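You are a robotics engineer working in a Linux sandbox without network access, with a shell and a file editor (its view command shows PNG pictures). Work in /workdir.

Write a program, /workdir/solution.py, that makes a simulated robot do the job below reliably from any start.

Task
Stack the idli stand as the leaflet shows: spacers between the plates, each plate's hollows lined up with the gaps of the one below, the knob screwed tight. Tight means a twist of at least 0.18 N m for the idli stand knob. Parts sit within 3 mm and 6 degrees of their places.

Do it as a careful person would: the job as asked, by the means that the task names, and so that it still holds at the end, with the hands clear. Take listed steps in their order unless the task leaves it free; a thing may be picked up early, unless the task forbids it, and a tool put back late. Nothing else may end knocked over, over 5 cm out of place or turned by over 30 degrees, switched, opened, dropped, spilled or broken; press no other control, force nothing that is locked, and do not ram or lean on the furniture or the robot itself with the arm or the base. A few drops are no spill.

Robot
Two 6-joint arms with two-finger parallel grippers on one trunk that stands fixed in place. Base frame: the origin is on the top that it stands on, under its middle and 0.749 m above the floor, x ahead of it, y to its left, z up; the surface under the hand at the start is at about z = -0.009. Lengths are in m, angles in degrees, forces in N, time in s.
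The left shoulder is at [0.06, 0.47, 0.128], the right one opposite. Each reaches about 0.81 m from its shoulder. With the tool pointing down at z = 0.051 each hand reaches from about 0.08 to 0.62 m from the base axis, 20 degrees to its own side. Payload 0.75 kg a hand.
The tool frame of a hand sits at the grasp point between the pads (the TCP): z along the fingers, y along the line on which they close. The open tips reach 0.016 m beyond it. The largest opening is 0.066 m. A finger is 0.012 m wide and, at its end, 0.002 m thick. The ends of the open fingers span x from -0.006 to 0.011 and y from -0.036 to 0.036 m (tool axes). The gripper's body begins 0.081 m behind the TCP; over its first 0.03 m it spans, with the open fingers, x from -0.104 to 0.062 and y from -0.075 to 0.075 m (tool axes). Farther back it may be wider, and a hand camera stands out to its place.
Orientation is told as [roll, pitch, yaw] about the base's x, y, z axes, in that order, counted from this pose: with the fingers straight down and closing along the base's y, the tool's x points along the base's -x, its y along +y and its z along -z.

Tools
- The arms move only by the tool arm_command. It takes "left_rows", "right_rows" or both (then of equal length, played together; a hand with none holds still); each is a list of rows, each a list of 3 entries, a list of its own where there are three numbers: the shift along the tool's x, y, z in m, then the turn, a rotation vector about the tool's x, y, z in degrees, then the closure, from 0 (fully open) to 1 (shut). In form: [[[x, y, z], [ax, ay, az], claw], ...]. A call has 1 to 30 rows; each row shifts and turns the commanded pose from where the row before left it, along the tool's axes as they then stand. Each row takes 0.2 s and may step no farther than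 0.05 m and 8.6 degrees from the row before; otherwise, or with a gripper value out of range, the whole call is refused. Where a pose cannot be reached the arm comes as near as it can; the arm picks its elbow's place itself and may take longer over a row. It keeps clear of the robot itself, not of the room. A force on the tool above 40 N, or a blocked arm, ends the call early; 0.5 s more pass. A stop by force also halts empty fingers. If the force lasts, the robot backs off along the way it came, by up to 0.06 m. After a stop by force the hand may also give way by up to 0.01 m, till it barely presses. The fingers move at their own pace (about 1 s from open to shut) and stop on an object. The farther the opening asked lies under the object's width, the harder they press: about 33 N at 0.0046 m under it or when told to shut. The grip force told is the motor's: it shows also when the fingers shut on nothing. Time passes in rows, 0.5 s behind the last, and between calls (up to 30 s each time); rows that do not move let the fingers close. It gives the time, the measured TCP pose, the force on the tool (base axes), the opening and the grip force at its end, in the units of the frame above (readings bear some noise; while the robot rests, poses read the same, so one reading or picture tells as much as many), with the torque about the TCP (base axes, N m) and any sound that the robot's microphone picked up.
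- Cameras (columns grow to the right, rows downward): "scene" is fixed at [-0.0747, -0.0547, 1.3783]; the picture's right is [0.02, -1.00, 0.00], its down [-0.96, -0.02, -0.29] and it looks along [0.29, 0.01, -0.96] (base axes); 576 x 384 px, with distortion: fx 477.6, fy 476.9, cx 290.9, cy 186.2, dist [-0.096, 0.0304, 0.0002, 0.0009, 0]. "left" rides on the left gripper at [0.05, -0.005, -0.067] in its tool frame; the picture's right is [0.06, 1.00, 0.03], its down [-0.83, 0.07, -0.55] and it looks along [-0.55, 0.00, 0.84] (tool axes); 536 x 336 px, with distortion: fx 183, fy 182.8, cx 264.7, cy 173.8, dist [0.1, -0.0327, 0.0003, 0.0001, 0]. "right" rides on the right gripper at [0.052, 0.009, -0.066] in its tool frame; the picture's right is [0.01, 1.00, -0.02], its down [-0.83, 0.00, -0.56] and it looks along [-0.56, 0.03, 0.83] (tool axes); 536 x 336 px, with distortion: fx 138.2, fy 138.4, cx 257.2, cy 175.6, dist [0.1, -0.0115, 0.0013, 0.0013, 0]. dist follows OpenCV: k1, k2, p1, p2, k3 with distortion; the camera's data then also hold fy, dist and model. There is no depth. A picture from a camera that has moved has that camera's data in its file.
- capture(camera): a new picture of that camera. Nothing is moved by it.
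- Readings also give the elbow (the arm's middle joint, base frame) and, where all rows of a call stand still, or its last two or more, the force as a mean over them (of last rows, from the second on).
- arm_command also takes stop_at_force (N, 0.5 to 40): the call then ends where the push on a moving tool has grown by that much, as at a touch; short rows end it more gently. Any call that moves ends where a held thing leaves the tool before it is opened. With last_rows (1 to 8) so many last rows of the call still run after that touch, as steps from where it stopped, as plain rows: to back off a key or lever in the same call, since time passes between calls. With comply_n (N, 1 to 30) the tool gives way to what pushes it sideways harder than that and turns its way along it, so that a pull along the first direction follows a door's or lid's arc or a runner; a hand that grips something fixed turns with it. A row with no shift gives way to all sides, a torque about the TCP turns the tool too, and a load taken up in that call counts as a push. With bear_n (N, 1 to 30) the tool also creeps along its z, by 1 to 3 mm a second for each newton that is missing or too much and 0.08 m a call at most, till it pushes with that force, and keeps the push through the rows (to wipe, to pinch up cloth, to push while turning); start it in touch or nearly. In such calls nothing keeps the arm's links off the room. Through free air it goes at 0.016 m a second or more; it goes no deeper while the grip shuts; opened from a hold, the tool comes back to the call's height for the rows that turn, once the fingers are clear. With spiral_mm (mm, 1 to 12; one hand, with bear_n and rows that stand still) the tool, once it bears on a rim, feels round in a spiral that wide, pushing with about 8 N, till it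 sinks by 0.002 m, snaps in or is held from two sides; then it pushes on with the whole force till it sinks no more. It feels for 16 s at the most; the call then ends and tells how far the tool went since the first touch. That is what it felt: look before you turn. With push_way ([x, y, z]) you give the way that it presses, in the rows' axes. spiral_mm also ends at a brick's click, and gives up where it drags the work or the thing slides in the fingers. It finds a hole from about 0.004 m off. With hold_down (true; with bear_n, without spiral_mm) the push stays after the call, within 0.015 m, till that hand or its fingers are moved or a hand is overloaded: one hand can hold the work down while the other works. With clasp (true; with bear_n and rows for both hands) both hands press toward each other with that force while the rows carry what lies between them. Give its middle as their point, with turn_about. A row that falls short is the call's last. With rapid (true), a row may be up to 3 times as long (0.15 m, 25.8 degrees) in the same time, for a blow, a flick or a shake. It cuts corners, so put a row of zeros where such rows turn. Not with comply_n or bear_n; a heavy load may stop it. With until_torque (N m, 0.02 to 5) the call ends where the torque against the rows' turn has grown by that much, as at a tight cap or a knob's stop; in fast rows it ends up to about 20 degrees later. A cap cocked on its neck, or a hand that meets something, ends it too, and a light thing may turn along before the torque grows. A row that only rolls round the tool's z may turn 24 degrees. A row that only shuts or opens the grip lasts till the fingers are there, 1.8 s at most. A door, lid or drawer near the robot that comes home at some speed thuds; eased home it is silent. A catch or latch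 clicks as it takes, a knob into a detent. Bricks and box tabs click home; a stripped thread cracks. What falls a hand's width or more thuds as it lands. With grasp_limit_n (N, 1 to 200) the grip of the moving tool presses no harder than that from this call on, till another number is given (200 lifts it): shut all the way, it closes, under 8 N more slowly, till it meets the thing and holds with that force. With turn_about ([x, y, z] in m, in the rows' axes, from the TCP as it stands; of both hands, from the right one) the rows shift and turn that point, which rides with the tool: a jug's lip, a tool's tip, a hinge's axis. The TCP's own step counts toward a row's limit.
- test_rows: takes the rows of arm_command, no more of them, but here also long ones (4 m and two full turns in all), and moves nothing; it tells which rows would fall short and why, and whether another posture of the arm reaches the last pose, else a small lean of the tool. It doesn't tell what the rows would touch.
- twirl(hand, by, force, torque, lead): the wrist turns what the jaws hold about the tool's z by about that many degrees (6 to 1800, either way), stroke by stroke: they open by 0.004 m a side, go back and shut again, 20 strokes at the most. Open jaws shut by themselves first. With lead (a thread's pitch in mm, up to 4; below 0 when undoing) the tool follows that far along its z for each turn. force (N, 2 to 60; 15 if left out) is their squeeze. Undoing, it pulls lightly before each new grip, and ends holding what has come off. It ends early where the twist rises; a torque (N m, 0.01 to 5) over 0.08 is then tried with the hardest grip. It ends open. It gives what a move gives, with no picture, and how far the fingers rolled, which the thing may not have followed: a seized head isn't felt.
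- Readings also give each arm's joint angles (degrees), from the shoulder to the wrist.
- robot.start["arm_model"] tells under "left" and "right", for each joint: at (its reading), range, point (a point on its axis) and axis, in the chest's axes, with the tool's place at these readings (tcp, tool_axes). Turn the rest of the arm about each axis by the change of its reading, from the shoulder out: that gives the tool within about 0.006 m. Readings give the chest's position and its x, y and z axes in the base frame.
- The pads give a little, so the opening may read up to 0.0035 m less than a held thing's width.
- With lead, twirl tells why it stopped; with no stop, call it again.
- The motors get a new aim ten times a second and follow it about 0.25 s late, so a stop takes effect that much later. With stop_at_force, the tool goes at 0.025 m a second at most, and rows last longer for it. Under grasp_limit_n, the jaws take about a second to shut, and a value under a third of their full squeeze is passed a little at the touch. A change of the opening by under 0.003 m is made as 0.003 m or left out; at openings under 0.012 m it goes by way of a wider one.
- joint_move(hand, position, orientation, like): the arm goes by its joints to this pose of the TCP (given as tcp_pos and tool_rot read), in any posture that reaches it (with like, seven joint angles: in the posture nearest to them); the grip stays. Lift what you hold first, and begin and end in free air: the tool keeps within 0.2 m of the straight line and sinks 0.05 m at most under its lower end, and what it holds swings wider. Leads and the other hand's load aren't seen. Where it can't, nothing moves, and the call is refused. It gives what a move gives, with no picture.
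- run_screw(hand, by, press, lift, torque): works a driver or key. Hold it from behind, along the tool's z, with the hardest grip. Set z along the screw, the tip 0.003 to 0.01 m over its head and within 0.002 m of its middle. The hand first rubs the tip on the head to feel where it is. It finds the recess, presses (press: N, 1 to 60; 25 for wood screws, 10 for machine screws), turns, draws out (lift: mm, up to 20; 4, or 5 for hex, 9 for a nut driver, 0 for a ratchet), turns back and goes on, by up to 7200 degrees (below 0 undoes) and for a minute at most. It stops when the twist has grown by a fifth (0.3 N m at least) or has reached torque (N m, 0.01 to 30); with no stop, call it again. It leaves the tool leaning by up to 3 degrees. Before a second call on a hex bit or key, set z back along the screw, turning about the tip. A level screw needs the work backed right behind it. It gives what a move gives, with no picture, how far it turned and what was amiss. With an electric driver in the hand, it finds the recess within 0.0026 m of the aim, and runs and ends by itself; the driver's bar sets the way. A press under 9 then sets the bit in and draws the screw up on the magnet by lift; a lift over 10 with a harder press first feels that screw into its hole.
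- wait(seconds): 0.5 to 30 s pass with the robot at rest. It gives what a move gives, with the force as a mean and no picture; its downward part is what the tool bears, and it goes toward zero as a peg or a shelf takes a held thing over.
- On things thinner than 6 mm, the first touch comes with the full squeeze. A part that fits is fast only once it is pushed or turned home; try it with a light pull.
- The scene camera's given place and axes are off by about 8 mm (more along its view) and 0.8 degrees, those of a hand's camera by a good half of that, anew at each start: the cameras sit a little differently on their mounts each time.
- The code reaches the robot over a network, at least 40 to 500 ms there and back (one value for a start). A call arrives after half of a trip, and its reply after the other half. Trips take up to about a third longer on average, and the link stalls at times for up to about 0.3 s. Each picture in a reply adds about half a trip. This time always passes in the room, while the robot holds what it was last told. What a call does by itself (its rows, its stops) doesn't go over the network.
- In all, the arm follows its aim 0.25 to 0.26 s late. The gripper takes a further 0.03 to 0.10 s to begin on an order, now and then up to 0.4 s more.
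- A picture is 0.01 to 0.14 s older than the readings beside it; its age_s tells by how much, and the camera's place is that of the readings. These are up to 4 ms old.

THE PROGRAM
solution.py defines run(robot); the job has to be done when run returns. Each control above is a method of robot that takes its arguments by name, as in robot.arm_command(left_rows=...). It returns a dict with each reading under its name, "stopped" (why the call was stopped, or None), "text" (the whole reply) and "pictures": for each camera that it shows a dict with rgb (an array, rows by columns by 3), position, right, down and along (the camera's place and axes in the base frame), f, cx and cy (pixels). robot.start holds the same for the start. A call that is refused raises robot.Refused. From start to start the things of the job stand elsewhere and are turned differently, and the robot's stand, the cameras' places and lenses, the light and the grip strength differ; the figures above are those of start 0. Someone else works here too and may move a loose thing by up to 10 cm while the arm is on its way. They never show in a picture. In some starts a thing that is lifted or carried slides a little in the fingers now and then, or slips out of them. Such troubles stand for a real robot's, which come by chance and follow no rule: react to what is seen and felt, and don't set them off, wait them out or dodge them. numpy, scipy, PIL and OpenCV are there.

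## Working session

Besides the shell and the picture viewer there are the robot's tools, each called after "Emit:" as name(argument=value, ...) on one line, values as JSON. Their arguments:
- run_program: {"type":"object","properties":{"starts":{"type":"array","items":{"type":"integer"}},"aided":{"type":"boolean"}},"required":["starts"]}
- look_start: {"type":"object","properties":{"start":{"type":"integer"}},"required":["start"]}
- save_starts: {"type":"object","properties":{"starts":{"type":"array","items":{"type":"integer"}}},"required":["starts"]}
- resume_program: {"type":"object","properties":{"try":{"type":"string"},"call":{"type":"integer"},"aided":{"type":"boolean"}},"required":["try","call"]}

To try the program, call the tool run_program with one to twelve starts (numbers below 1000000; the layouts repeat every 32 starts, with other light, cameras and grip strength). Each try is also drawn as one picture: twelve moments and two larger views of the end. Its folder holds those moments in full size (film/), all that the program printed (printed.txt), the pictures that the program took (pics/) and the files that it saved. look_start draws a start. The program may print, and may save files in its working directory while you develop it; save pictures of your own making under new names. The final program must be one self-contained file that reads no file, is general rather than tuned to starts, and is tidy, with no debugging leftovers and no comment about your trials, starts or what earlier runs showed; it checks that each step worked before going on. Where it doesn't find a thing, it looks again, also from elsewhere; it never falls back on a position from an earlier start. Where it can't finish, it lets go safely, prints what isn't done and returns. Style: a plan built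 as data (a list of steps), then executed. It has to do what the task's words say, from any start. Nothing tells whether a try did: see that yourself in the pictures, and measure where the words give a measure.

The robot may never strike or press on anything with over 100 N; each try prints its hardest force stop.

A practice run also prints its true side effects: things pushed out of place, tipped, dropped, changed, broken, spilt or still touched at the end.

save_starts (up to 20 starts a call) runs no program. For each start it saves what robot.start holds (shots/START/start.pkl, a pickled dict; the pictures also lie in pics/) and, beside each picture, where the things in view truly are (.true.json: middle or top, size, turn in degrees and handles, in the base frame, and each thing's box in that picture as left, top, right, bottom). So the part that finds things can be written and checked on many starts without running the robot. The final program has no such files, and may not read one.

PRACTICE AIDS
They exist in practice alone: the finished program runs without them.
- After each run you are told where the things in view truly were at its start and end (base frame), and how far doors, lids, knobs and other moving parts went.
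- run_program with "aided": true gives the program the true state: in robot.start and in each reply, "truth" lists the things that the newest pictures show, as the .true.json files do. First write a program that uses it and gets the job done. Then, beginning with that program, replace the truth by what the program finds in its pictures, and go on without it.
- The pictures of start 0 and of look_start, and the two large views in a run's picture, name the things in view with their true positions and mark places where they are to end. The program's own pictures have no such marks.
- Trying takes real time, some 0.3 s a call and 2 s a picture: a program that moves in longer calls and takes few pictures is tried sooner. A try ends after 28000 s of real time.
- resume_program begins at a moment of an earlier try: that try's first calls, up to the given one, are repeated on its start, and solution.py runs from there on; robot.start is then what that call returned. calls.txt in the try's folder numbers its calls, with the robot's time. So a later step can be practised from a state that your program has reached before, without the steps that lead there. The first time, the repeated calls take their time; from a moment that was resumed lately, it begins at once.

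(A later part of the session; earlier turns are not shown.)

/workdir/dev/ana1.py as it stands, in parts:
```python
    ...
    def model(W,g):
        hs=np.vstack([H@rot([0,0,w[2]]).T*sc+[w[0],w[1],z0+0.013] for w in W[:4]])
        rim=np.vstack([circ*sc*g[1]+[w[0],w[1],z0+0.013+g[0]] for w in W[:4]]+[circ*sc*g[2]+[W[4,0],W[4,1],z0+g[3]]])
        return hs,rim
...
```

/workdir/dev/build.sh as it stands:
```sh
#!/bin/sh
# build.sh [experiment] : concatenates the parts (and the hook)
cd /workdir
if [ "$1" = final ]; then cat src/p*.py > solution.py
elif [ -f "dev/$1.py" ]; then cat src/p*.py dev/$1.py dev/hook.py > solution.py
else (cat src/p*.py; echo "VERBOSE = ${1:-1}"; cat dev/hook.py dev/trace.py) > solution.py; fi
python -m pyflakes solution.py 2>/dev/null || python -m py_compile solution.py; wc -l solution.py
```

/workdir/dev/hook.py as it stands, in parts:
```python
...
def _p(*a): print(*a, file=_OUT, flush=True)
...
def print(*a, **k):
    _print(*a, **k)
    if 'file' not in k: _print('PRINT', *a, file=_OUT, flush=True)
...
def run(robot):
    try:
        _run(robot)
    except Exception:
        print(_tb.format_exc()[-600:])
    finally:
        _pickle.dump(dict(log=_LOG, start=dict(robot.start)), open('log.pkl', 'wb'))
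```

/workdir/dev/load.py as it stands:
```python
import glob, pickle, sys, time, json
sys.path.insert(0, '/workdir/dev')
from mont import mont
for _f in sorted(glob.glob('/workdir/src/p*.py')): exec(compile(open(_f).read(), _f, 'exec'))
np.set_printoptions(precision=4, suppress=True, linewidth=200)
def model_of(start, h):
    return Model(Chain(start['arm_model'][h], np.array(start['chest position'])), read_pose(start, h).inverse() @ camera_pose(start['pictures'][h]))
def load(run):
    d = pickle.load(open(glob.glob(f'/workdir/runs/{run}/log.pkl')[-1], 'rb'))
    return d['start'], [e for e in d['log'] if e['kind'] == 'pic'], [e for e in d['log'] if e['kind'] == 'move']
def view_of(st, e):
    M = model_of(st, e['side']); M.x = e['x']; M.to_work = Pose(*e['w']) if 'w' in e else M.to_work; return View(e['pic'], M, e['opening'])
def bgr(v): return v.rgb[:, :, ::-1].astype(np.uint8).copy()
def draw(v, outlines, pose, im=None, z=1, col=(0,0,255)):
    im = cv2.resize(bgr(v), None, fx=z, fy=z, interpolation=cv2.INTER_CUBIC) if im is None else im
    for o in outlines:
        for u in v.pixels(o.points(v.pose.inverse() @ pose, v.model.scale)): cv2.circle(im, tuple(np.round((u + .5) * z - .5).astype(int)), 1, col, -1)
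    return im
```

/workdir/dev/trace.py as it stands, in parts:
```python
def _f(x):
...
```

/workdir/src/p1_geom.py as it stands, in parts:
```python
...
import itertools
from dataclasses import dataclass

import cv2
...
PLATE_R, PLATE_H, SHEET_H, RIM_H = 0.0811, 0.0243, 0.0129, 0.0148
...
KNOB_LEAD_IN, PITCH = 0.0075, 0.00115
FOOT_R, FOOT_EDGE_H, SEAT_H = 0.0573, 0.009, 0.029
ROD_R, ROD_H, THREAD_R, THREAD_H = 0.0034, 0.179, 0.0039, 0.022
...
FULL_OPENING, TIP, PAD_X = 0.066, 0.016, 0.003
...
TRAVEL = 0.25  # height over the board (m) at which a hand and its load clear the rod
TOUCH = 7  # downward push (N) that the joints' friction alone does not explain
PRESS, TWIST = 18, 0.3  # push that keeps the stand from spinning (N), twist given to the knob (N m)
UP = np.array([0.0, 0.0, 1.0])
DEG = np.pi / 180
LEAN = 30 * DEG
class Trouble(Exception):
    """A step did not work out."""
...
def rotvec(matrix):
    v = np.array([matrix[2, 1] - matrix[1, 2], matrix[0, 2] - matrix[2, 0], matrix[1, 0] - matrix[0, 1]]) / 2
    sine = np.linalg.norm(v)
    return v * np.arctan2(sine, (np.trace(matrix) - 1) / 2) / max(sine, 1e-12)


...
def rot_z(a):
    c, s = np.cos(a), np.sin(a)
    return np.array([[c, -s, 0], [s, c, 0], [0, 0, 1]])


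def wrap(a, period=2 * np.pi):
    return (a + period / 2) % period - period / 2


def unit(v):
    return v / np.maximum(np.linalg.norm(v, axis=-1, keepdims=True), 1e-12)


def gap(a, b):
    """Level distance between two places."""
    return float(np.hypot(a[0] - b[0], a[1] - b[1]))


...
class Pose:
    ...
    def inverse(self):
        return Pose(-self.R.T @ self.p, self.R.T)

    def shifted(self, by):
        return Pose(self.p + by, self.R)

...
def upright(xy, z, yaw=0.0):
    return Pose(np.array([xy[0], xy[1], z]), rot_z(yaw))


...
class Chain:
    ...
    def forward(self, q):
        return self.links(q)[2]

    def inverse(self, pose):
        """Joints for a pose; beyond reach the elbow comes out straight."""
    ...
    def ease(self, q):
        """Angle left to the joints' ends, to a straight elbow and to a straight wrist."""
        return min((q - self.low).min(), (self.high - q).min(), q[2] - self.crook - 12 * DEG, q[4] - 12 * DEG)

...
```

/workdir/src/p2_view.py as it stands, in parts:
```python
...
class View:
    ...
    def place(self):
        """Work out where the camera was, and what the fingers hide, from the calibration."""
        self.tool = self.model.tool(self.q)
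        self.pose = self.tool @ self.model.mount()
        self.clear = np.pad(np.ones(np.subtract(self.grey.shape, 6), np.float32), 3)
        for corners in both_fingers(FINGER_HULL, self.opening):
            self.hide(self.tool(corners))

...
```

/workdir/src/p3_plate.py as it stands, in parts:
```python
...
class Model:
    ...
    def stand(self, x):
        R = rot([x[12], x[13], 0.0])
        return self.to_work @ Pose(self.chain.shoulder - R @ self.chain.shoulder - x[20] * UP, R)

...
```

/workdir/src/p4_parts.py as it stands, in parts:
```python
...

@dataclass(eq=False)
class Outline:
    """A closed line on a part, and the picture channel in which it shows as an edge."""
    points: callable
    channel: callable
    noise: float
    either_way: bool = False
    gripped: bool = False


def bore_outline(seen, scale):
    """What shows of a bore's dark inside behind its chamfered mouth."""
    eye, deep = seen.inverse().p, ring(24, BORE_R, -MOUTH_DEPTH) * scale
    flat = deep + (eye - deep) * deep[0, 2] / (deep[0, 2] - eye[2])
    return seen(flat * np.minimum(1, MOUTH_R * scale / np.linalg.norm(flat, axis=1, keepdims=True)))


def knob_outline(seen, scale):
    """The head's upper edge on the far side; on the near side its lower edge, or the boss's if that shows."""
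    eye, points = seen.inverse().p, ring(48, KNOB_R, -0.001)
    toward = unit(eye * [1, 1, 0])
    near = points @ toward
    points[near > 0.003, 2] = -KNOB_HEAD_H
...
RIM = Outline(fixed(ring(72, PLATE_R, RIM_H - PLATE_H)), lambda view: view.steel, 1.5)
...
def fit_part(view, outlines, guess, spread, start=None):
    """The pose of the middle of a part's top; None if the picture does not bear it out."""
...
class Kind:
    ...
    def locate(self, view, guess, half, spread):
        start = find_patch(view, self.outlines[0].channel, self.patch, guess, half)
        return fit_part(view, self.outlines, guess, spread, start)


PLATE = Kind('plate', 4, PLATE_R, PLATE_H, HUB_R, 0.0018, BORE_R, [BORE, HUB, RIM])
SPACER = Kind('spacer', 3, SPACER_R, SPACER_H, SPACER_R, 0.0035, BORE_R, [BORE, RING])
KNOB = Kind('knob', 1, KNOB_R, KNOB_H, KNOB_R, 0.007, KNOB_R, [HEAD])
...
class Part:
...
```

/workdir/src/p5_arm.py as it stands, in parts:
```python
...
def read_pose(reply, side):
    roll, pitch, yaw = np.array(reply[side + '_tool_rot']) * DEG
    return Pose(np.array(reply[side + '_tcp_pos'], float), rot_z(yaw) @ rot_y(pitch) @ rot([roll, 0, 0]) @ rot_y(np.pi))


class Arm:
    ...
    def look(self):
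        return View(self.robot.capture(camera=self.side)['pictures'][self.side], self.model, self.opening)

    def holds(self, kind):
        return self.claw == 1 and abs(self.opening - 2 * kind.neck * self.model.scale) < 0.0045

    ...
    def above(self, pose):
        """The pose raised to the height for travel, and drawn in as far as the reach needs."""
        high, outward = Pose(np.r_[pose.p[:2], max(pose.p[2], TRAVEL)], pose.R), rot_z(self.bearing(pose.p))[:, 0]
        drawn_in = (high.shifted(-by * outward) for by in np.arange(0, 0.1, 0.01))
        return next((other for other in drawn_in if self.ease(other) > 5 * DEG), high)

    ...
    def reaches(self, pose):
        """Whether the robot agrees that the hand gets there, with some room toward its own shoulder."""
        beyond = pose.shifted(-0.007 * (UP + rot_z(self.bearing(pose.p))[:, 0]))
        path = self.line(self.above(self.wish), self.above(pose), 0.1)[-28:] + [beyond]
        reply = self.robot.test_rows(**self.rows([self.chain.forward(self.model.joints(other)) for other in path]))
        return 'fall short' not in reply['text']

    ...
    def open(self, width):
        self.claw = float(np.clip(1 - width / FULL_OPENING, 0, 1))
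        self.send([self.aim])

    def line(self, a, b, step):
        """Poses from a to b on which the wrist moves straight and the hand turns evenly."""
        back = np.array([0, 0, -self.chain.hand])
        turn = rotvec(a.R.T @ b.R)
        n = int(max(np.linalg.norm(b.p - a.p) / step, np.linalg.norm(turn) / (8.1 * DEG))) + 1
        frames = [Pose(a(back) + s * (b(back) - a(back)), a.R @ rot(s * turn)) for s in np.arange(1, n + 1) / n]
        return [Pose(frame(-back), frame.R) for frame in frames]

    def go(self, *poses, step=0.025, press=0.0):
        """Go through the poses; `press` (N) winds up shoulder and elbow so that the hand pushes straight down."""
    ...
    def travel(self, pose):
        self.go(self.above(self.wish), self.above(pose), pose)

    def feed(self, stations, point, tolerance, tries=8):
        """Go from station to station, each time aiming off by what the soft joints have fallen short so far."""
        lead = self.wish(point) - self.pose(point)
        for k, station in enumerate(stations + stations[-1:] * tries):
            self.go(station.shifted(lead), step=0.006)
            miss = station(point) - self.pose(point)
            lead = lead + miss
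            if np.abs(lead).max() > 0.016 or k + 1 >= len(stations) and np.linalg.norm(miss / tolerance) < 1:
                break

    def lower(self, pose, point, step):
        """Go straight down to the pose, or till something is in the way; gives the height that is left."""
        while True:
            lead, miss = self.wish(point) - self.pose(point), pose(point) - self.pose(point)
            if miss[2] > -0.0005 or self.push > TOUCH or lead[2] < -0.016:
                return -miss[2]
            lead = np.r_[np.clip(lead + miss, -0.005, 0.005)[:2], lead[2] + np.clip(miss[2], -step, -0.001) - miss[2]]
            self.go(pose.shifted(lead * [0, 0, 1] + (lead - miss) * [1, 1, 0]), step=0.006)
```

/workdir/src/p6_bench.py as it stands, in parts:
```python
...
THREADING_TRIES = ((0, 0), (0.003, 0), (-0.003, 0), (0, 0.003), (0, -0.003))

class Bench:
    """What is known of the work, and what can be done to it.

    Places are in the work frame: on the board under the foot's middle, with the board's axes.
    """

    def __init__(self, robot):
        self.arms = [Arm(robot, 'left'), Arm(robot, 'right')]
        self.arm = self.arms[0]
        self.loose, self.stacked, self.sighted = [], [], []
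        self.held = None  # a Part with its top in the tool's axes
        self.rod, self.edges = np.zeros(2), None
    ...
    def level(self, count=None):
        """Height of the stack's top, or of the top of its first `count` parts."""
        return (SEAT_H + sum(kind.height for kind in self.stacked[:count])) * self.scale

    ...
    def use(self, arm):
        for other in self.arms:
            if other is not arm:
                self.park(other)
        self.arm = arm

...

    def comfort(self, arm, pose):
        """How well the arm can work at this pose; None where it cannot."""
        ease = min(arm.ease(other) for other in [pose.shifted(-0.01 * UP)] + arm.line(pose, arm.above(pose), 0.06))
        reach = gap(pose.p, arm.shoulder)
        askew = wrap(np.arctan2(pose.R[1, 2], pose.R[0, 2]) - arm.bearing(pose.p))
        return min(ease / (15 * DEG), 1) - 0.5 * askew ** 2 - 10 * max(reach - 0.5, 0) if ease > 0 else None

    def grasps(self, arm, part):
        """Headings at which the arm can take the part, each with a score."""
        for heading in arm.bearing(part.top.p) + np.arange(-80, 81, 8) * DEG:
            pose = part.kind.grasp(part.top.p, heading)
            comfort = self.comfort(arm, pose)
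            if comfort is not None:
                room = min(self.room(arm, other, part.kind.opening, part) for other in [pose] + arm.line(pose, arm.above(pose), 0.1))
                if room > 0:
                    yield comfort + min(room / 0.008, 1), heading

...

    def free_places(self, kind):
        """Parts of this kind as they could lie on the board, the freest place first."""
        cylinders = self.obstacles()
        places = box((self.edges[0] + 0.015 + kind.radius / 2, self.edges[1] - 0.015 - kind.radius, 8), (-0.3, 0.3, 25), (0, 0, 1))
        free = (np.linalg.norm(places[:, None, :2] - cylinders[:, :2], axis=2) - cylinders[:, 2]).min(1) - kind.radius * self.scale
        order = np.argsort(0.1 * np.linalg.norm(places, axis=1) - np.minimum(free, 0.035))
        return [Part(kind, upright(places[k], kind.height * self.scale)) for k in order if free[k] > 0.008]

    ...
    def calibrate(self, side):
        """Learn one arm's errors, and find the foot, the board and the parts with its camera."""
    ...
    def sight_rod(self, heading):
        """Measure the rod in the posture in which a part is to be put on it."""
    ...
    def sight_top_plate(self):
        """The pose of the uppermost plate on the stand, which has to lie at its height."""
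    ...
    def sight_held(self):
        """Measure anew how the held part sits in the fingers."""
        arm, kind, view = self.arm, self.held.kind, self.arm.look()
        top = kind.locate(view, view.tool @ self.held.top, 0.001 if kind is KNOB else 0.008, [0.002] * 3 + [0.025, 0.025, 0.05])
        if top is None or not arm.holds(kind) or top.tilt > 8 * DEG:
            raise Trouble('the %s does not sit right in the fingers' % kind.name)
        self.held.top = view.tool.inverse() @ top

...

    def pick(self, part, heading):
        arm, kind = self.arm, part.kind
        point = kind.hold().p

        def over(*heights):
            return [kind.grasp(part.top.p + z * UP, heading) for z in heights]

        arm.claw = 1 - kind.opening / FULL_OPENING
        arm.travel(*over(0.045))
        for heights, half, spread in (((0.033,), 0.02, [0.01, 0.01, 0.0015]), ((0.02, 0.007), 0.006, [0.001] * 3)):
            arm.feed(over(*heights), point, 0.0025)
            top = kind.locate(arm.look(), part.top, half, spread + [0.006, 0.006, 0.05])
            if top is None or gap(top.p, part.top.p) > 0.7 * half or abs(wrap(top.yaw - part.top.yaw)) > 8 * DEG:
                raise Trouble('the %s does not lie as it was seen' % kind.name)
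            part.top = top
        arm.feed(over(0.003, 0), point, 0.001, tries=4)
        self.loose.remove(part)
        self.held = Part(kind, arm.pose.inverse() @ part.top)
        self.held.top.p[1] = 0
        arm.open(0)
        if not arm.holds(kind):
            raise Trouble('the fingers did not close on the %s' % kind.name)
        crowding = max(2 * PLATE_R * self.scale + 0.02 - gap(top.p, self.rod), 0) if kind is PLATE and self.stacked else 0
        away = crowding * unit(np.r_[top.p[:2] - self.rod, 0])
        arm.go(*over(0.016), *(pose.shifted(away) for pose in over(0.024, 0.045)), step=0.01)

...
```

```bash
cd /workdir && python - <<'E'
p='/workdir/src/p5_arm.py'; s=open(p).read()
a=s.index("    def feed(self")
s=s[:a]+'''    def feed(self, stations, point, tolerance, tries=8):
        """Go from station to station, each time aiming off by as much as the soft joints trail."""
        for k, station in enumerate(stations + stations[-1:] * tries):
            lead, miss = self.wish(point) - self.pose(point), station(point) - self.pose(point)
            if np.abs(lead).max() > 0.016 or k >= len(stations) and (np.linalg.norm(miss / tolerance) < 1 or self.push > TOUCH):
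                break
            self.go(station.shifted(lead), step=0.006)

    def lower(self, pose, point, step):
        """Go straight down to the pose, or till something is in the way; gives the height that is left."""
        while True:
            lead, left = self.wish(point) - self.pose(point), self.pose(point)[2] - pose(point)[2]
            if left < 0.0005 or self.push > TOUCH or lead[2] < -0.016:
                return left
            self.go(pose.shifted(np.r_[np.clip(lead[:2], -0.005, 0.005), lead[2] + left - np.clip(left, 0.001, step)]), step=0.006)


'''
open(p,'w').write(s)
p='/workdir/src/p1_geom.py'; s=open(p).read()
s=s.replace("TOUCH = 7 ","TOUCH = 6.5 ")
open(p,'w').write(s)

p='/workdir/src/p6_bench.py'; s=open(p).read()
s=s.replace('''

class Bench:
''','''

@dataclass(eq=False)
class Grasp:
    """A way for an arm to take a part, and the heading at which it then brings it to the rod."""
    score: float
    arm: Arm
    part: Part
    heading: float
    lean: float
    rod_heading: float = None

    def pose(self, height=0.0):
        return self.part.kind.grasp(self.part.top.p + height * UP, self.heading, self.lean)


def best(grasps):
    return next((grasp for grasp in sorted(grasps, key=lambda grasp: -grasp.score) if grasp.arm.reaches(grasp.pose())), None)


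class Bench:
''')
a=s.index("    def grasps(self"); b=s.index("    def free_places(")
s=s[:a]+'''    def grasps(self, arm, part, leans=(LEAN,)):
        for lean, askew in itertools.product(leans, np.arange(-120, 121, 8) * DEG):
            grasp = Grasp(0, arm, part, arm.bearing(part.top.p) + askew, lean)
            pose = grasp.pose()
            comfort = self.comfort(arm, pose, askew)
            if comfort is not None:
                room = min(self.room(arm, other, part.kind.opening, part) for other in [pose] + arm.line(pose, arm.above(pose), 0.1))
                if room > 0:
                    yield replace(grasp, score=comfort + min(room / 0.008, 1))

    def rod_comfort(self, arm, kind, askew):
        """How well the arm can lead a part down the rod; None where it cannot."""
        heading = arm.bearing(self.rod) + askew
        high, low = (kind.grasp(np.r_[self.rod, z + kind.height], heading) for z in (ROD_H * self.scale + 0.03, self.level()))
        return self.comfort(arm, low, askew) if arm.ease(high) > 8 * DEG else None

    def ways(self, part, yaw):
        """Grasps by which the part can be brought onto the rod, with this yaw if one is given."""
        for grasp in (grasp for arm in self.arms for grasp in self.grasps(arm, part)):
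            bearing = grasp.arm.bearing(self.rod)
            for askew in [0, -20 * DEG, 20 * DEG] if yaw is None else [wrap(grasp.heading + yaw - part.top.yaw - bearing, np.pi / 2)]:
                comfort = self.rod_comfort(grasp.arm, part.kind, askew)
                if comfort is not None:
                    yield replace(grasp, score=grasp.score + 2 * comfort - 5 * gap(part.top.p, self.rod), rod_heading=bearing + askew)

'''+s[b:]
s=s.replace('''    def comfort(self, arm, pose):
        """How well the arm can work at this pose; None where it cannot."""''','''    def comfort(self, arm, pose, askew):
        """How well the arm can work at this pose, with the hand so far askew of it; None where it cannot."""''')
s=s.replace('''        reach = gap(pose.p, arm.shoulder)
        askew = wrap(np.arctan2(pose.R[1, 2], pose.R[0, 2]) - arm.bearing(pose.p))
''','''        reach = gap(pose.p, arm.shoulder)
''')
a=s.index("    def pick(self")
s=s[:a]+'''    def pick(self, grasp):
        arm, part, kind = grasp.arm, grasp.part, grasp.part.kind
        point = kind.hold(grasp.lean).p
        arm.claw = 1 - kind.opening / FULL_OPENING
        arm.travel(grasp.pose(0.045))
        for heights, half, spread in (((0.033,), 0.02, [0.01, 0.01, 0.0015]), ((0.02, 0.007), 0.006, [0.001] * 3)):
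            arm.feed([grasp.pose(height) for height in heights], point, 0.0025)
            top = kind.locate(arm.look(), part.top, half, spread + [0.006, 0.006, 0.05])
            if top is None or gap(top.p, part.top.p) > 0.7 * half or abs(wrap(top.yaw - part.top.yaw)) > 8 * DEG:
                raise Trouble('the %s does not lie as it was seen' % kind.name)
            part.top = top
        arm.feed([grasp.pose(0.003), grasp.pose()], point, 0.001, tries=4)
        self.loose.remove(part)
        self.close_on(part)
        crowding = max(2 * PLATE_R * self.scale + 0.02 - gap(top.p, self.rod), 0) if kind is PLATE and self.stacked else 0
        away = crowding * unit(np.r_[top.p[:2] - self.rod, 0])
        arm.go(grasp.pose(0.016), grasp.pose(0.024).shifted(away), grasp.pose(0.045).shifted(away), step=0.01)

    def close_on(self, part):
        hold = self.arm.pose.inverse() @ part.top
        self.arm.open(0)
        if not self.arm.holds(part.kind):
            raise Trouble('the fingers did not close on the %s' % part.kind.name)
        self.held = Part(part.kind, Pose(hold.p * [1, 0, 1], hold.R))

    def release(self):
        arm, kind, self.held = self.arm, self.held.kind, None
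        arm.open(kind.opening)
        clear = arm.pose.shifted(max(ROD_H * self.scale + 0.03 - arm.pose.p[2], 0.02) * UP)
        arm.go(clear if gap(clear.p, self.rod) < FOOT_R else arm.above(clear), step=0.015)

    def put_down(self, places):
        """Lay the held part on the first of these places that the working arm can get to."""
        arm, kind, hold = self.arm, self.held.kind, self.held.top
        lean = LEAN * round((np.pi - hold.tilt) / LEAN)
        grasp = next(filter(None, (best(self.grasps(arm, place, [lean])) for place in places)), None)
        if grasp is None:
            raise Trouble('there is no place to lay the %s down' % kind.name)
        top = upright(grasp.part.top.p, grasp.part.top.p[2], (grasp.pose() @ hold).yaw)
        arm.travel(top.shifted(0.045 * UP) @ hold.inverse())
        arm.lower(top.shifted(-0.001 * UP) @ hold.inverse(), hold.p, 0.005)
        self.release()
        self.loose.append(Part(kind, top))

    def hand_over(self, kind):
        """Move a part that no arm can bring to the rod to where the arm nearest the rod can take it."""
        taker = min(self.arms, key=lambda arm: gap(arm.shoulder, self.rod))
        grasp = best(grasp for part in self.loose if part.kind is kind for arm in self.arms for grasp in self.grasps(arm, part, (LEAN, 0)))
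        if grasp is None:
            raise Trouble('no %s is found that a hand can take' % kind.name)
        self.use(grasp.arm)
        self.pick(grasp)
        self.put_down(place for place in self.free_places(kind)
                      if gap(place.top.p, taker.shoulder) > 0.24 and len(list(self.grasps(taker, place))) >= 8)

    def on_rod(self, underside, heading, yaw, offset=(0, 0)):
        """The tool's pose, at about this heading, that has the held part on the rod's axis."""
        kind, hold = self.held.kind, self.held.top
        turn = (kind.grasp(np.zeros(3), heading) @ hold).yaw
        turn += 0 if yaw is None else wrap(yaw - turn, np.pi / 2)
        return upright(self.rod + rot_z(heading)[:2, :2] @ offset, underside + kind.height * self.scale, turn) @ hold.inverse()

    def thread(self, heading, yaw):
        """Bring the held part onto the rod and lead it down to its seat."""
        arm, kind, top = self.arm, self.held.kind, ROD_H * self.scale
        seat = top - KNOB_LEAD_IN if kind is KNOB else self.level()
        arm.travel(self.on_rod(top + 0.025, heading, yaw))
        for offset in THREADING_TRIES:
            self.sight_held()
            stations = [self.on_rod(top + height, heading, yaw, offset) for height in (0.015, 0.011, 0.008, 0.006, 0.004)]
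            arm.feed(stations, self.held.top.p, [0.001, 0.001, 0.003], tries=4)
            if arm.lower(self.on_rod(max(seat, top - 0.012), heading, yaw, offset), self.held.top.p, 0.002) < 0.0035:
                break
            arm.go(self.on_rod(top + 0.028, heading, yaw, offset), step=0.008)
        else:
            raise Trouble('the %s does not go onto the rod' % kind.name)
        self.stacked.append(kind)
        if arm.lower(self.on_rod(seat + LET_GO, heading, yaw, offset), self.held.top.p, 0.012) > 0.004:
            raise Trouble('the %s did not get down to its seat' % kind.name)

    # ---- the steps of the plan

    def add(self, kind):
        """Put the next part of this kind on the stand."""
        below = self.sight_top_plate().yaw if self.stacked else np.pi / 4
        yaw = self.wanted_yaw = below + np.pi / 4 if kind is PLATE else None
        for _ in range(3):
            grasp = best(way for part in self.loose if part.kind is kind for way in self.ways(part, yaw))
            if grasp:
                break
            self.hand_over(kind)
        else:
            raise Trouble('no arm can bring a %s to the rod' % kind.name)
        if grasp.arm is not self.arm:
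            self.use(grasp.arm)
            if self.stacked:
                self.sight_top_plate()
        self.sight_rod(grasp.rod_heading)
        self.pick(grasp)
        self.thread(grasp.rod_heading, yaw)
        self.release()

    def line_up(self):
        top = self.sight_top_plate()
        print('yaw %.1f' % (wrap(top.yaw - self.wanted_yaw, np.pi / 2) / DEG), end=' ')


def run(robot):
    bench = Bench(robot)
    bench.calibrate('left')
    bench.calibrate('right')
    for kind in [PLATE, SPACER] * 3 + [PLATE, KNOB]:
        bench.add(kind)
        if kind is PLATE:
            bench.line_up()
    bench.sight_top_plate()
'''
open(p,'w').write(s)
p='/workdir/src/p1_geom.py'; s=open(p).read()
s=s.replace("import dataclass\n","import dataclass, replace\n").replace("TOUCH = 6.5 ","LET_GO = 0.002  # height over its seat (m) at which a part is let go\nTOUCH = 6.5 ")
open(p,'w').write(s)
E
cat >> dev/trace.py <<'E'
_release = Bench.release
def _hrelease(self):
    arm = self.arm
    if self.held and self.held.kind is PLATE and gap(arm.pose.p, self.rod) < 0.03:
        def _see(tag):
            v = arm.look(); g = v.tool @ self.held.top
            top = fit_part(v, [RIM], g, [0.002] * 3 + [0.025, 0.025, 0.05])
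            _p('  RELEASE', tag, _f(top), 'err %.1f' % (wrap(top.yaw - self.wanted_yaw, np.pi / 2) / DEG) if top else '')
        _see('before'); arm.open(PLATE.opening); _see('after')
    _release(self)
Bench.release = _hrelease
_add = Bench.sight_top_plate
def _save(self, *a):
    r = _add(self, *a)
    state = dict(stacked=[k.name for k in self.stacked], loose=[(p.kind.name, p.top.p, p.top.R) for p in self.loose], side=self.arm.side,
                 other={k: v for k, v in vars(self).items() if k not in ('arms', 'arm', 'loose', 'stacked', 'sighted', 'held')},
                 arms=[dict(x=m.model.x, w=(m.model.to_work.p, m.model.to_work.R), aim=(m.aim.p, m.aim.R), claw=m.claw) for m in self.arms], start=dict(self.arm.robot.start))
    _pickle.dump(state, open('state%d.pkl' % len(self.stacked), 'wb')); _p('  STATE', len(self.stacked), 't', _T[0])
    return r
Bench.sight_top_plate = _save
E
sed -i "s/r.get('text', '').split('1.0\]\]')\[-1\].strip()\[:200\].replace('\\\\n', ' ')/{k: v for k, v in r.items() if not k.startswith(('left_', 'right_', 'chest', 'left joints', 'right joints')) and k not in ('t', 'text', 'truth', 'pictures', 'stopped')} or '', 'OUT OF REACH' * ('out of reach' in r.get('text', ''))/" dev/hook.py; sed -i "s/print(_tb.format_exc()\[-600:\])/_p(_tb.format_exc()); _print(_tb.format_exc()[-150:])/" dev/hook.py; sh dev/build.sh 1
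```

```text
1329 solution.py
```

Emit:
run_program(starts=[50,35,38], aided=true)

```text
start 50: the program ran to its end; ended at 299 s after 244 calls; force stops 0; side effects: none; picture: runs/019_start50/film.png
truly, at the start (base frame, m): idli plate middle [0.249, 0.13, 0.014], turned 116.0 degrees; steel spacer middle [0.208, -0.023, 0.009], turned 12.0 degrees; idli plate middle [0.388, -0.339, 0.014], turned -55.0 degrees; steel spacer middle [0.207, -0.091, 0.009], turned 141.0 degrees; idli plate middle [0.369, -0.016, 0.014], turned -79.0 degrees; steel spacer middle [0.184, -0.307, 0.009], turned -38.0 degrees; idli plate middle [0.254, -0.494, 0.014], turned 4.0 degrees; idli stand knob middle [0.191, -0.353, 0.015], turned 55.0 degrees; idli stand foot middle [0.274, -0.186, 0.09], turned -88.0 degrees; blue work board middle [0.312, -0.184, 0.0], turned -88.0 degrees; idli stand leaflet middle [0.586, -0.176, 0.122], turned -88.0 degrees
truly, at the end (base frame, m): idli plate middle [0.249, 0.13, 0.014], turned 116.0 degrees; steel spacer middle [0.276, -0.187, 0.061], turned 4.0 degrees; idli plate middle [0.275, -0.187, 0.043], turned -89.0 degrees; steel spacer middle [0.173, -0.073, 0.009], turned -19.0 degrees; idli plate middle [0.276, -0.187, 0.08], turned -44.0 degrees; steel spacer middle [0.184, -0.307, 0.009], turned -38.0 degrees; idli plate middle [0.254, -0.494, 0.014], turned 4.0 degrees; idli stand knob middle [0.191, -0.353, 0.015], turned 55.0 degrees; idli stand foot middle [0.276, -0.187, 0.09], turned -88.0 degrees; blue work board middle [0.312, -0.184, 0.0], turned -88.0 degrees; idli stand leaflet middle [0.586, -0.176, 0.122], turned -88.0 degrees
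yaw -0.5 yaw -0.0 t get there' % self.side)
<run_path>.Trouble: stopped in row 6 (right hand): the held thing left the tool; the commanded pose is now the measured one

start 35: the program ran to its end; ended at 613 s after 457 calls; force stops 0; side effects: none; picture: runs/019_start35/film.png
truly, at the start (base frame, m): idli plate middle [0.277, 0.268, 0.023], turned -14.0 degrees; steel spacer middle [0.253, 0.139, 0.018], turned 130.0 degrees; idli plate middle [0.448, -0.163, 0.023], turned 147.0 degrees; steel spacer middle [0.235, 0.048, 0.018], turned -125.0 degrees; idli plate middle [0.401, 0.132, 0.023], turned 76.0 degrees; steel spacer middle [0.242, -0.146, 0.018], turned 44.0 degrees; idli plate middle [0.305, -0.322, 0.023], turned -59.0 degrees; idli stand knob middle [0.276, -0.207, 0.024], turned 79.0 degrees; idli stand foot middle [0.323, -0.023, 0.1], turned -84.0 degrees; blue work board middle [0.361, -0.02, 0.009], turned -84.0 degrees; idli stand leaflet middle [0.634, 0.007, 0.132], turned -84.0 degrees
truly, at the end (base frame, m): idli plate middle [0.322, -0.023, 0.164], turned -41.0 degrees; idli plate middle [0.323, -0.024, 0.052], turned -174.0 degrees; idli plate middle [0.323, -0.024, 0.127], turned 95.0 degrees; idli plate middle [0.323, -0.024, 0.089], turned -39.0 degrees; idli stand knob middle [0.323, -0.024, 0.194], turned 119.0 degrees; idli stand foot middle [0.323, -0.024, 0.1], turned -84.0 degrees; blue work board middle [0.361, -0.02, 0.009], turned -84.0 degrees; idli stand leaflet middle [0.634, 0.007, 0.132], turned -84.0 degrees
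yaw 0.1 yaw 0.1 yaw -0.9 yaw -0.6

start 38: the program ran to its end; ended at 377 s after 268 calls; force stops 0; side effects: none; picture: runs/019_start38/film.png
truly, at the start (base frame, m): idli plate middle [0.309, 0.181, 0.019], turned -91.0 degrees; steel spacer middle [0.265, 0.03, 0.014], turned 178.0 degrees; idli plate middle [0.412, -0.273, 0.019], turned 121.0 degrees; steel spacer middle [0.246, -0.01, 0.014], turned -179.0 degrees; idli plate middle [0.411, 0.025, 0.019], turned -121.0 degrees; steel spacer middle [0.23, -0.232, 0.014], turned 103.0 degrees; idli plate middle [0.263, -0.403, 0.019], turned -8.0 degrees; idli stand knob middle [0.227, -0.291, 0.02], turned 160.0 degrees; idli stand foot middle [0.309, -0.117, 0.094], turned -93.0 degrees; blue work board middle [0.346, -0.119, 0.006], turned -93.0 degrees; steel liner middle [0.609, -0.476, 0.027], turned -93.0 degrees; idli stand leaflet middle [0.619, -0.131, 0.121], turned -93.0 degrees; red chapati box middle [0.568, -0.734, 0.025], turned -93.0 degrees; green checked napkin middle [0.209, -0.717, 0.015], its own corners [[0.317, -0.747, -0.003], [0.302, -0.646, -0.003], [0.119, -0.704, -0.003], [0.221, -0.833, 0.0]], 29% lying open
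truly, at the end (base frame, m): idli plate middle [0.309, 0.181, 0.019], turned -91.0 degrees; steel spacer middle [0.265, 0.03, 0.014], turned 178.0 degrees; idli plate middle [0.309, -0.118, 0.047], turned 88.0 degrees; steel spacer middle [0.308, -0.118, 0.101], turned -119.0 degrees; idli plate middle [0.411, 0.025, 0.019], turned -121.0 degrees; steel spacer middle [0.309, -0.118, 0.065], turned 172.0 degrees; idli plate middle [0.309, -0.118, 0.083], turned 43.0 degrees; idli stand knob middle [0.227, -0.291, 0.02], turned 160.0 degrees; blue work board middle [0.346, -0.119, 0.006], turned -93.0 degrees; idli stand foot middle [0.309, -0.118, 0.094], turned -93.0 degrees; idli stand leaflet middle [0.619, -0.131, 0.121], turned -93.0 degrees
yaw 0.6 yaw 0.5 147, in close_on
    raise Trouble('the fingers did not close on the %s' % part.kind.name)
<run_path>.Trouble: the fingers did not close on the plate
```

```bash
cd /workdir && grep -h RELEASE runs/019_start*/trace.txt | cut -c1-100 | paste - - | sed 's/RELEASE//g'; echo; grep -n STATE runs/019_start35/trace.txt | tail -2; echo; tac runs/019_start50/trace.txt | sed '/^> pick/q' | tac | grep -v '^  File\|^    [a-z~_]' | cut -c1-190; echo; tac runs/019_start38/trace.txt | sed '/^> pick/q' | tac | grep -v '^  File\|^    [a-z~_]' | cut -c1-190
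```

```text
   before <[-0.8 -0.6 55.6] y-90.2 t1.4> err -0.2	   after <[-0.5 -0.7 53.4] y-90.1 t1.6> err -0.1
   before <[-0.5 -1.8 91.4] y135.2 t0.5> err 0.1	   after <[-0.4 -1.6 89.9] y135.2 t0.3> err 0.1
   before <[  1.1   0.7 128.8] y89.7 t0.2> err -0.6	   after <[  0.8   0.5 127.9] y89.7 t0.3> err -0.6
   before <[ -0.    2.  165.6] y44.0 t0.2> err -0.4	   after <[  0.4   1.8 165. ] y43.8 t0.2> err -0.6
   before <[-1.1  0.3 52.5] y90.3 t1.0> err 0.3	   after <[-1.  -0.2 50.8] y90.0 t0.2> err 0.0
   before <[ 0.5 -0.7 89.7] y-44.6 t1.4> err -0.1	   after <[-0.1 -2.  88.4] y-44.8 t1.5> err -0.3
   before <[ 8.7  5.6 53.9] y89.4 t0.3> err -0.6	   after <[ 8.9  5.5 52.5] y89.4 t0.3> err -0.6
   before <[10.6  4.5 91.1] y-45.9 t0.4> err -0.4	   after <[10.4  4.1 89.2] y-45.6 t0.1> err -0.2

576:  STATE 7 t 570.5
621:  STATE 8 t 612.4

> pick (.) t 280.1
      m r pick/travel/go 284.5 [-63.7  98.1  67.1] lead [-2.6 -1.7 -1.7] F [-0.4, 2.8, 3.0] M -0.03 op 0.0374   
      m r pick/feed/go 285.7 [-64.5  95.3  52.9] lead [-4.4 -0.7 -1.2] F [1.0, 0.4, 3.5] M -0.01 op 0.0374   
   [pic 56 pick call 226]
  < fit_outlines <[-58.1 102.2  14.4] y-0.0 t0.1> d[5.3 6.  1.5] [0.9 0.9]
      m r pick/feed/go 287.1 [-64.2  98.9  38.8] lead [-1.3  2.8  2. ] F [-0.9, -6.3, 1.1] M -0.06 op 0.0374   
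      m r pick/feed/go 288.1 [-62.4 103.2  29.2] lead [0.1 2.1 1.7] F [-1.4, -5.3, 1.5] M 0.01 op 0.0374   
   [pic 57 pick call 229]
  < fit_outlines <[-57.8 102.4  14.4] y0.0 t0.1> d[0.3 0.2 0. ] [1.  0.9]
      m r pick/feed/go 289.2 [-60.8 104.4  25.8] lead [0.1 0.4 0.8] F [-0.2, -3.1, 2.1] M -0.02 op 0.0374   
      m r pick/feed/go 290.0 [-59.9 105.7  24.1] lead [-0.8 -2.7 -1.4] F [-0.5, 1.1, 2.3] M 0.03 op 0.0374   
      m r pick/feed/go 290.8 [-60.3 103.2  21.3] lead [-1.3 -3.4 -0.7] F [-0.9, 0.9, 1.7] M 0.02 op 0.0374   
      m r pick/feed/go 291.6 [-60.6 102.1  20.8] lead [-1.5 -2.9  0.4] F [-0.5, 1.9, 1.4] M 0.05 op 0.0374   
      m r pick/feed/go 292.4 [-60.6 101.1  20. ] lead [-1.7 -1.5  2.3] F [-0.8, 1.0, -0.1] M 0.06 op 0.0374   
      m r pick/feed/go 293.2 [-60.5 100.3  20.3] lead [-2.   0.9  3.8] F [-1.8, -2.1, -1.1] M 0.01 op 0.0374   
      m r pick/close_on/open 294.4 [-60.6 100.4  20.3] lead [-1.9  0.8  3.8] F [-0.4, 0.8, -0.3] M 0.01 op 0.0205   
      m r add/pick/go 296.2 [-60.4  98.8  56.2] lead [-0.3  3.8 10.7] F [-0.2, -0.6, -3.7] M -0.01 op 0.0205   
> thread (0.8848, None) t 296.2
      m r thread/travel/go 298.5 [-59.7 100.7 169. ] lead [ 67.5 -98.7  50.6] F [0.3, -2.2, -0.3] M 0.04 op 0.0 stopped in row 6 (right hand): the held thing left the tool; the commanded pos
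! TROUBLE in thread stopped in row 6 (right hand): the held thing left the tool; the commanded pose is now the measured one
Traceback (most recent call last):
<run_path>.Trouble: stopped in row 6 (right hand): the held thing left the tool; the commanded pose is now the measured one


> pick (.) t 368.1
      m r pick/travel/go 373.1 [102.9 143.   72.3] lead [-4.3  2.1  5.2] F [-2.4, -3.7, 1.2] M 0.07 op 0.037   
      m r pick/feed/go 374.2 [ 97.2 145.7  51.8] lead [-2.9  1.6 19. ] F [8.6, 8.7, -0.7] M -0.06 op 0.037   
   [pic 63 pick call 261]
  < fit_outlines <[101.8 150.5  24.7] y151.3 t0.3> d[5.4 3.5 1.4] [1.  0.7 1. ]
  < fit_outlines <[101.8 150.5  24.7] y151.9 t0.3> d[5.3 3.4 1.3] [1.  0.7 0.9 0.9 1.  1.  0.8]
   [pic 64 pick call 262]
  < fit_outlines <[101.9 150.5  24.7] y152.0 t0.4> d[0.1 0.  0.1] [1.  0.7 1. ]
  < fit_outlines <[101.8 150.5  24.7] y151.9 t0.4> d[0. 0. 0.] [1.  0.7 1.  0.9 0.9 1.  0.9]
      m r pick/close_on/open 376.6 [ 97.1 145.6  52.3] lead [-2.8  1.8 18.5] F [10.7, 10.4, -1.4] M -0.05 op 0.0   
! TROUBLE in pick the fingers did not close on the plate
Traceback (most recent call last):
<run_path>.Trouble: the fingers did not close on the plate
```

View /workdir/runs/019_start35/film.png

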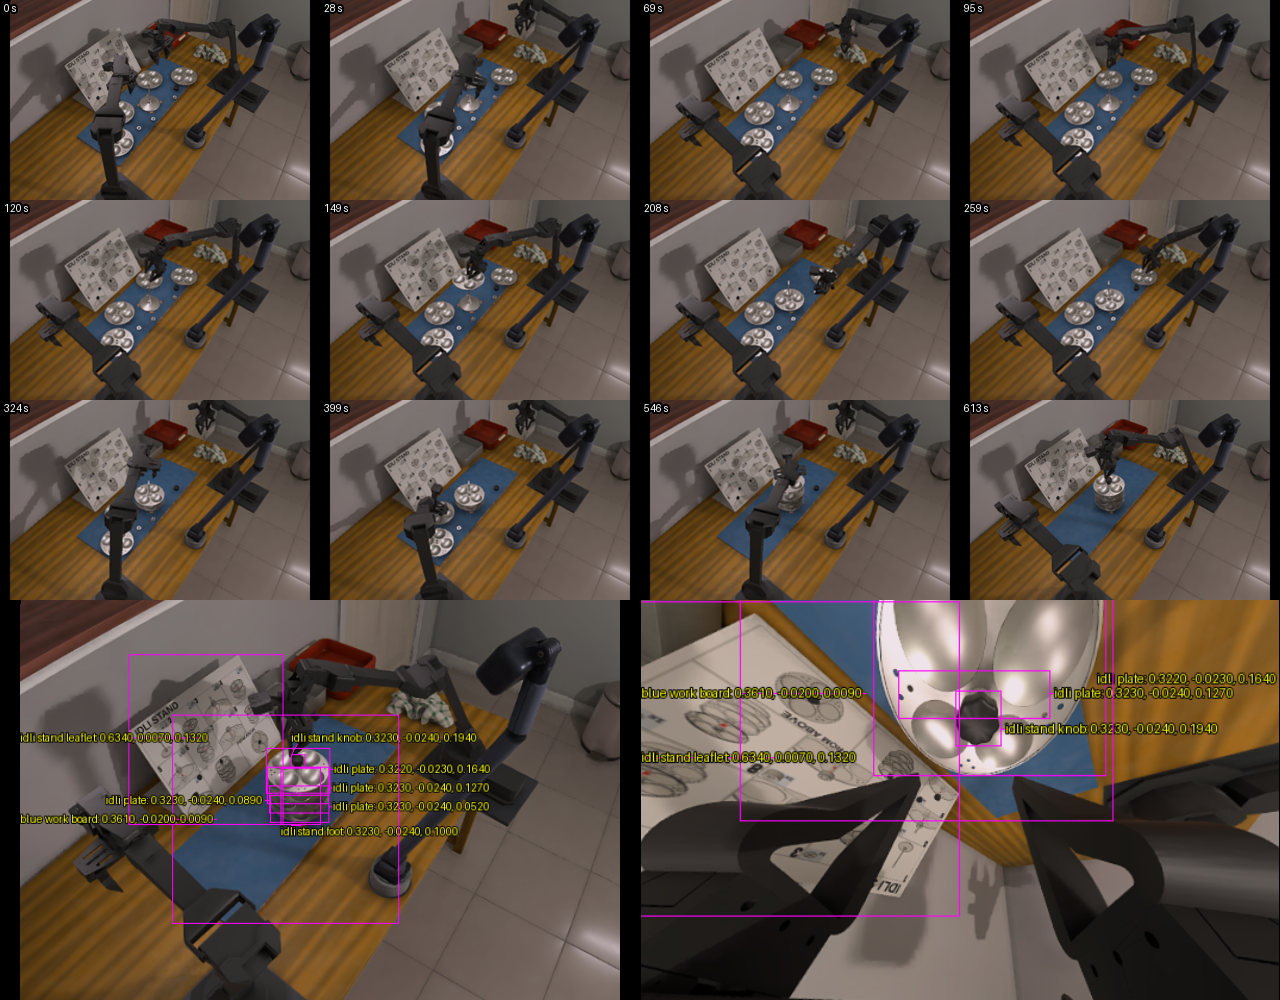

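```bash
cd /workdir && cat > /tmp/a.py <<'E'
exec(open('/workdir/dev/load.py').read())
st,P,M=load('019_start38')
ch={h:model_of(st,h).chain for h in('left','right')}
for m in M[-5:]:
    c=ch[m['side']]; q=c.inverse(read_pose(m['r'],m['side'])); a=c.inverse(Pose(*m['aim']))
    print(m['side'],m['r']['t'],(q/DEG).round(1),((a-q)/DEG).round(2), m['r'][m['side']+'_joint angles'], m['r'][m['side']+'_ft_torque'])
# distribution of joint leads, and motor torques from F
for run in ('019_start35','019_start38','019_start50'):
  st,P,M=load(run)
  for h in ch:
    L=[];T=[]
    for m in M:
      if m['side']==h:
        c=ch[h]; q=c.inverse(read_pose(m['r'],h)); a=c.inverse(Pose(*m['aim'])); L.append((a-q)/DEG)
        p0=c.forward(q); J=np.array([np.r_[(c.forward(q+1e-5*e).p-p0.p),rotvec(c.forward(q+1e-5*e).R@p0.R.T)]/1e-5 for e in np.eye(6)])
        T.append(-J@np.r_[m['r'][h+'_wrist_force'],m['r'][h+'_ft_torque']])
    print(run,h,len(L),'lead',np.percentile(L,3,0).round(2),np.percentile(L,97,0).round(2),'tau',np.percentile(T,3,0).round(2),np.percentile(T,97,0).round(2))
E
python /tmp/a.py
```

```text
right 366.6 [ 49.7  -4.9 102.8  15.6  52.3 -30.1] [-0.41 -1.02  0.43  1.26 -0.11 -0.4 ] [49.8, -4.9, 0.0, 102.8, 15.5, 52.3, -30.1] [-0.06, -0.06, 0.07]
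right 368.1 [ 56.3  -7.6 105.9  12.1  50.7 -22.5] [-0.32 -1.12  0.34  1.15 -0.22 -0.24] [56.3, -7.5, 0.0, 105.9, 12.1, 50.7, -22.5] [-0.04, 0.05, 0.09]
right 373.1 [ 45.   65.6  12.9  31.3  96.7 -83.7] [ 0.11 -4.48  8.3   0.81 -3.94 -2.02] [45.0, 65.1, 0.0, 13.9, 31.2, 96.3, -84.0] [0.0, -0.13, 0.07]
right 374.2 [ 45.5  63.8  20.5  31.3  92.6 -85.3] [ 0.07 -4.4   5.31  0.69 -2.5  -1.55] [45.5, 63.9, 0.0, 20.3, 31.2, 92.6, -85.3] [-0.01, 0.09, -0.06]
right 376.6 [ 45.5  62.2  23.5  31.1  90.9 -85.8] [ 0.05 -2.81  2.29  0.86 -0.82 -1.08] [45.5, 62.5, 0.0, 23.1, 31.1, 91.1, -85.7] [-0.08, 0.09, -0.05]
019_start35 left 181 lead [-0.45 -1.18 -0.91 -0.78 -0.85 -0.92] [0.43 0.91 1.1  1.   0.41 0.74] tau [-0.65 -1.9  -2.77 -0.28 -1.77 -0.08] [0.78 1.51 2.83 0.28 2.17 0.08]
019_start35 right 174 lead [-0.27 -0.54 -1.3  -1.34 -0.81 -0.43] [0.66 1.29 0.53 0.31 0.55 1.43] tau [-0.56 -1.65 -1.95 -0.33 -1.24 -0.11] [0.61 1.59 2.35 0.29 1.69 0.09]
019_start38 left 16 lead [-2.39 -0.14 -1.84 -0.23 -0.07 -2.38] [0.01 1.17 0.   1.45 0.7  0.05] tau [-0.3  -1.22 -2.93 -0.27 -2.24 -0.11] [0.49 1.45 2.12 0.31 1.35 0.09]
019_start38 right 184 lead [-0.74 -1.09 -1.01  0.05 -0.58 -1.5 ] [0.21 0.4  0.47 1.84 0.38 0.17] tau [-0.54 -1.34 -2.17 -0.28 -1.21 -0.1 ] [0.68 1.32 2.01 0.35 1.16 0.1 ]
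019_start50 left 16 lead [-0.19 -1.43 -0.88 -1.69 -0.71 -0.3 ] [0.68 0.62 0.49 0.12 0.41 1.2 ] tau [-0.36 -1.34 -2.83 -0.29 -2.29 -0.09] [0.33 1.02 2.52 0.18 1.89 0.03]
019_start50 right 166 lead [-0.64 -1.12 -0.72 -0.71 -0.5  -0.88] [0.48 0.36 0.61 0.81 0.39 0.77] tau [-0.58 -1.52 -2.09 -0.39 -1.32 -0.09] [0.7  1.46 2.04 0.36 0.97 0.09]
```

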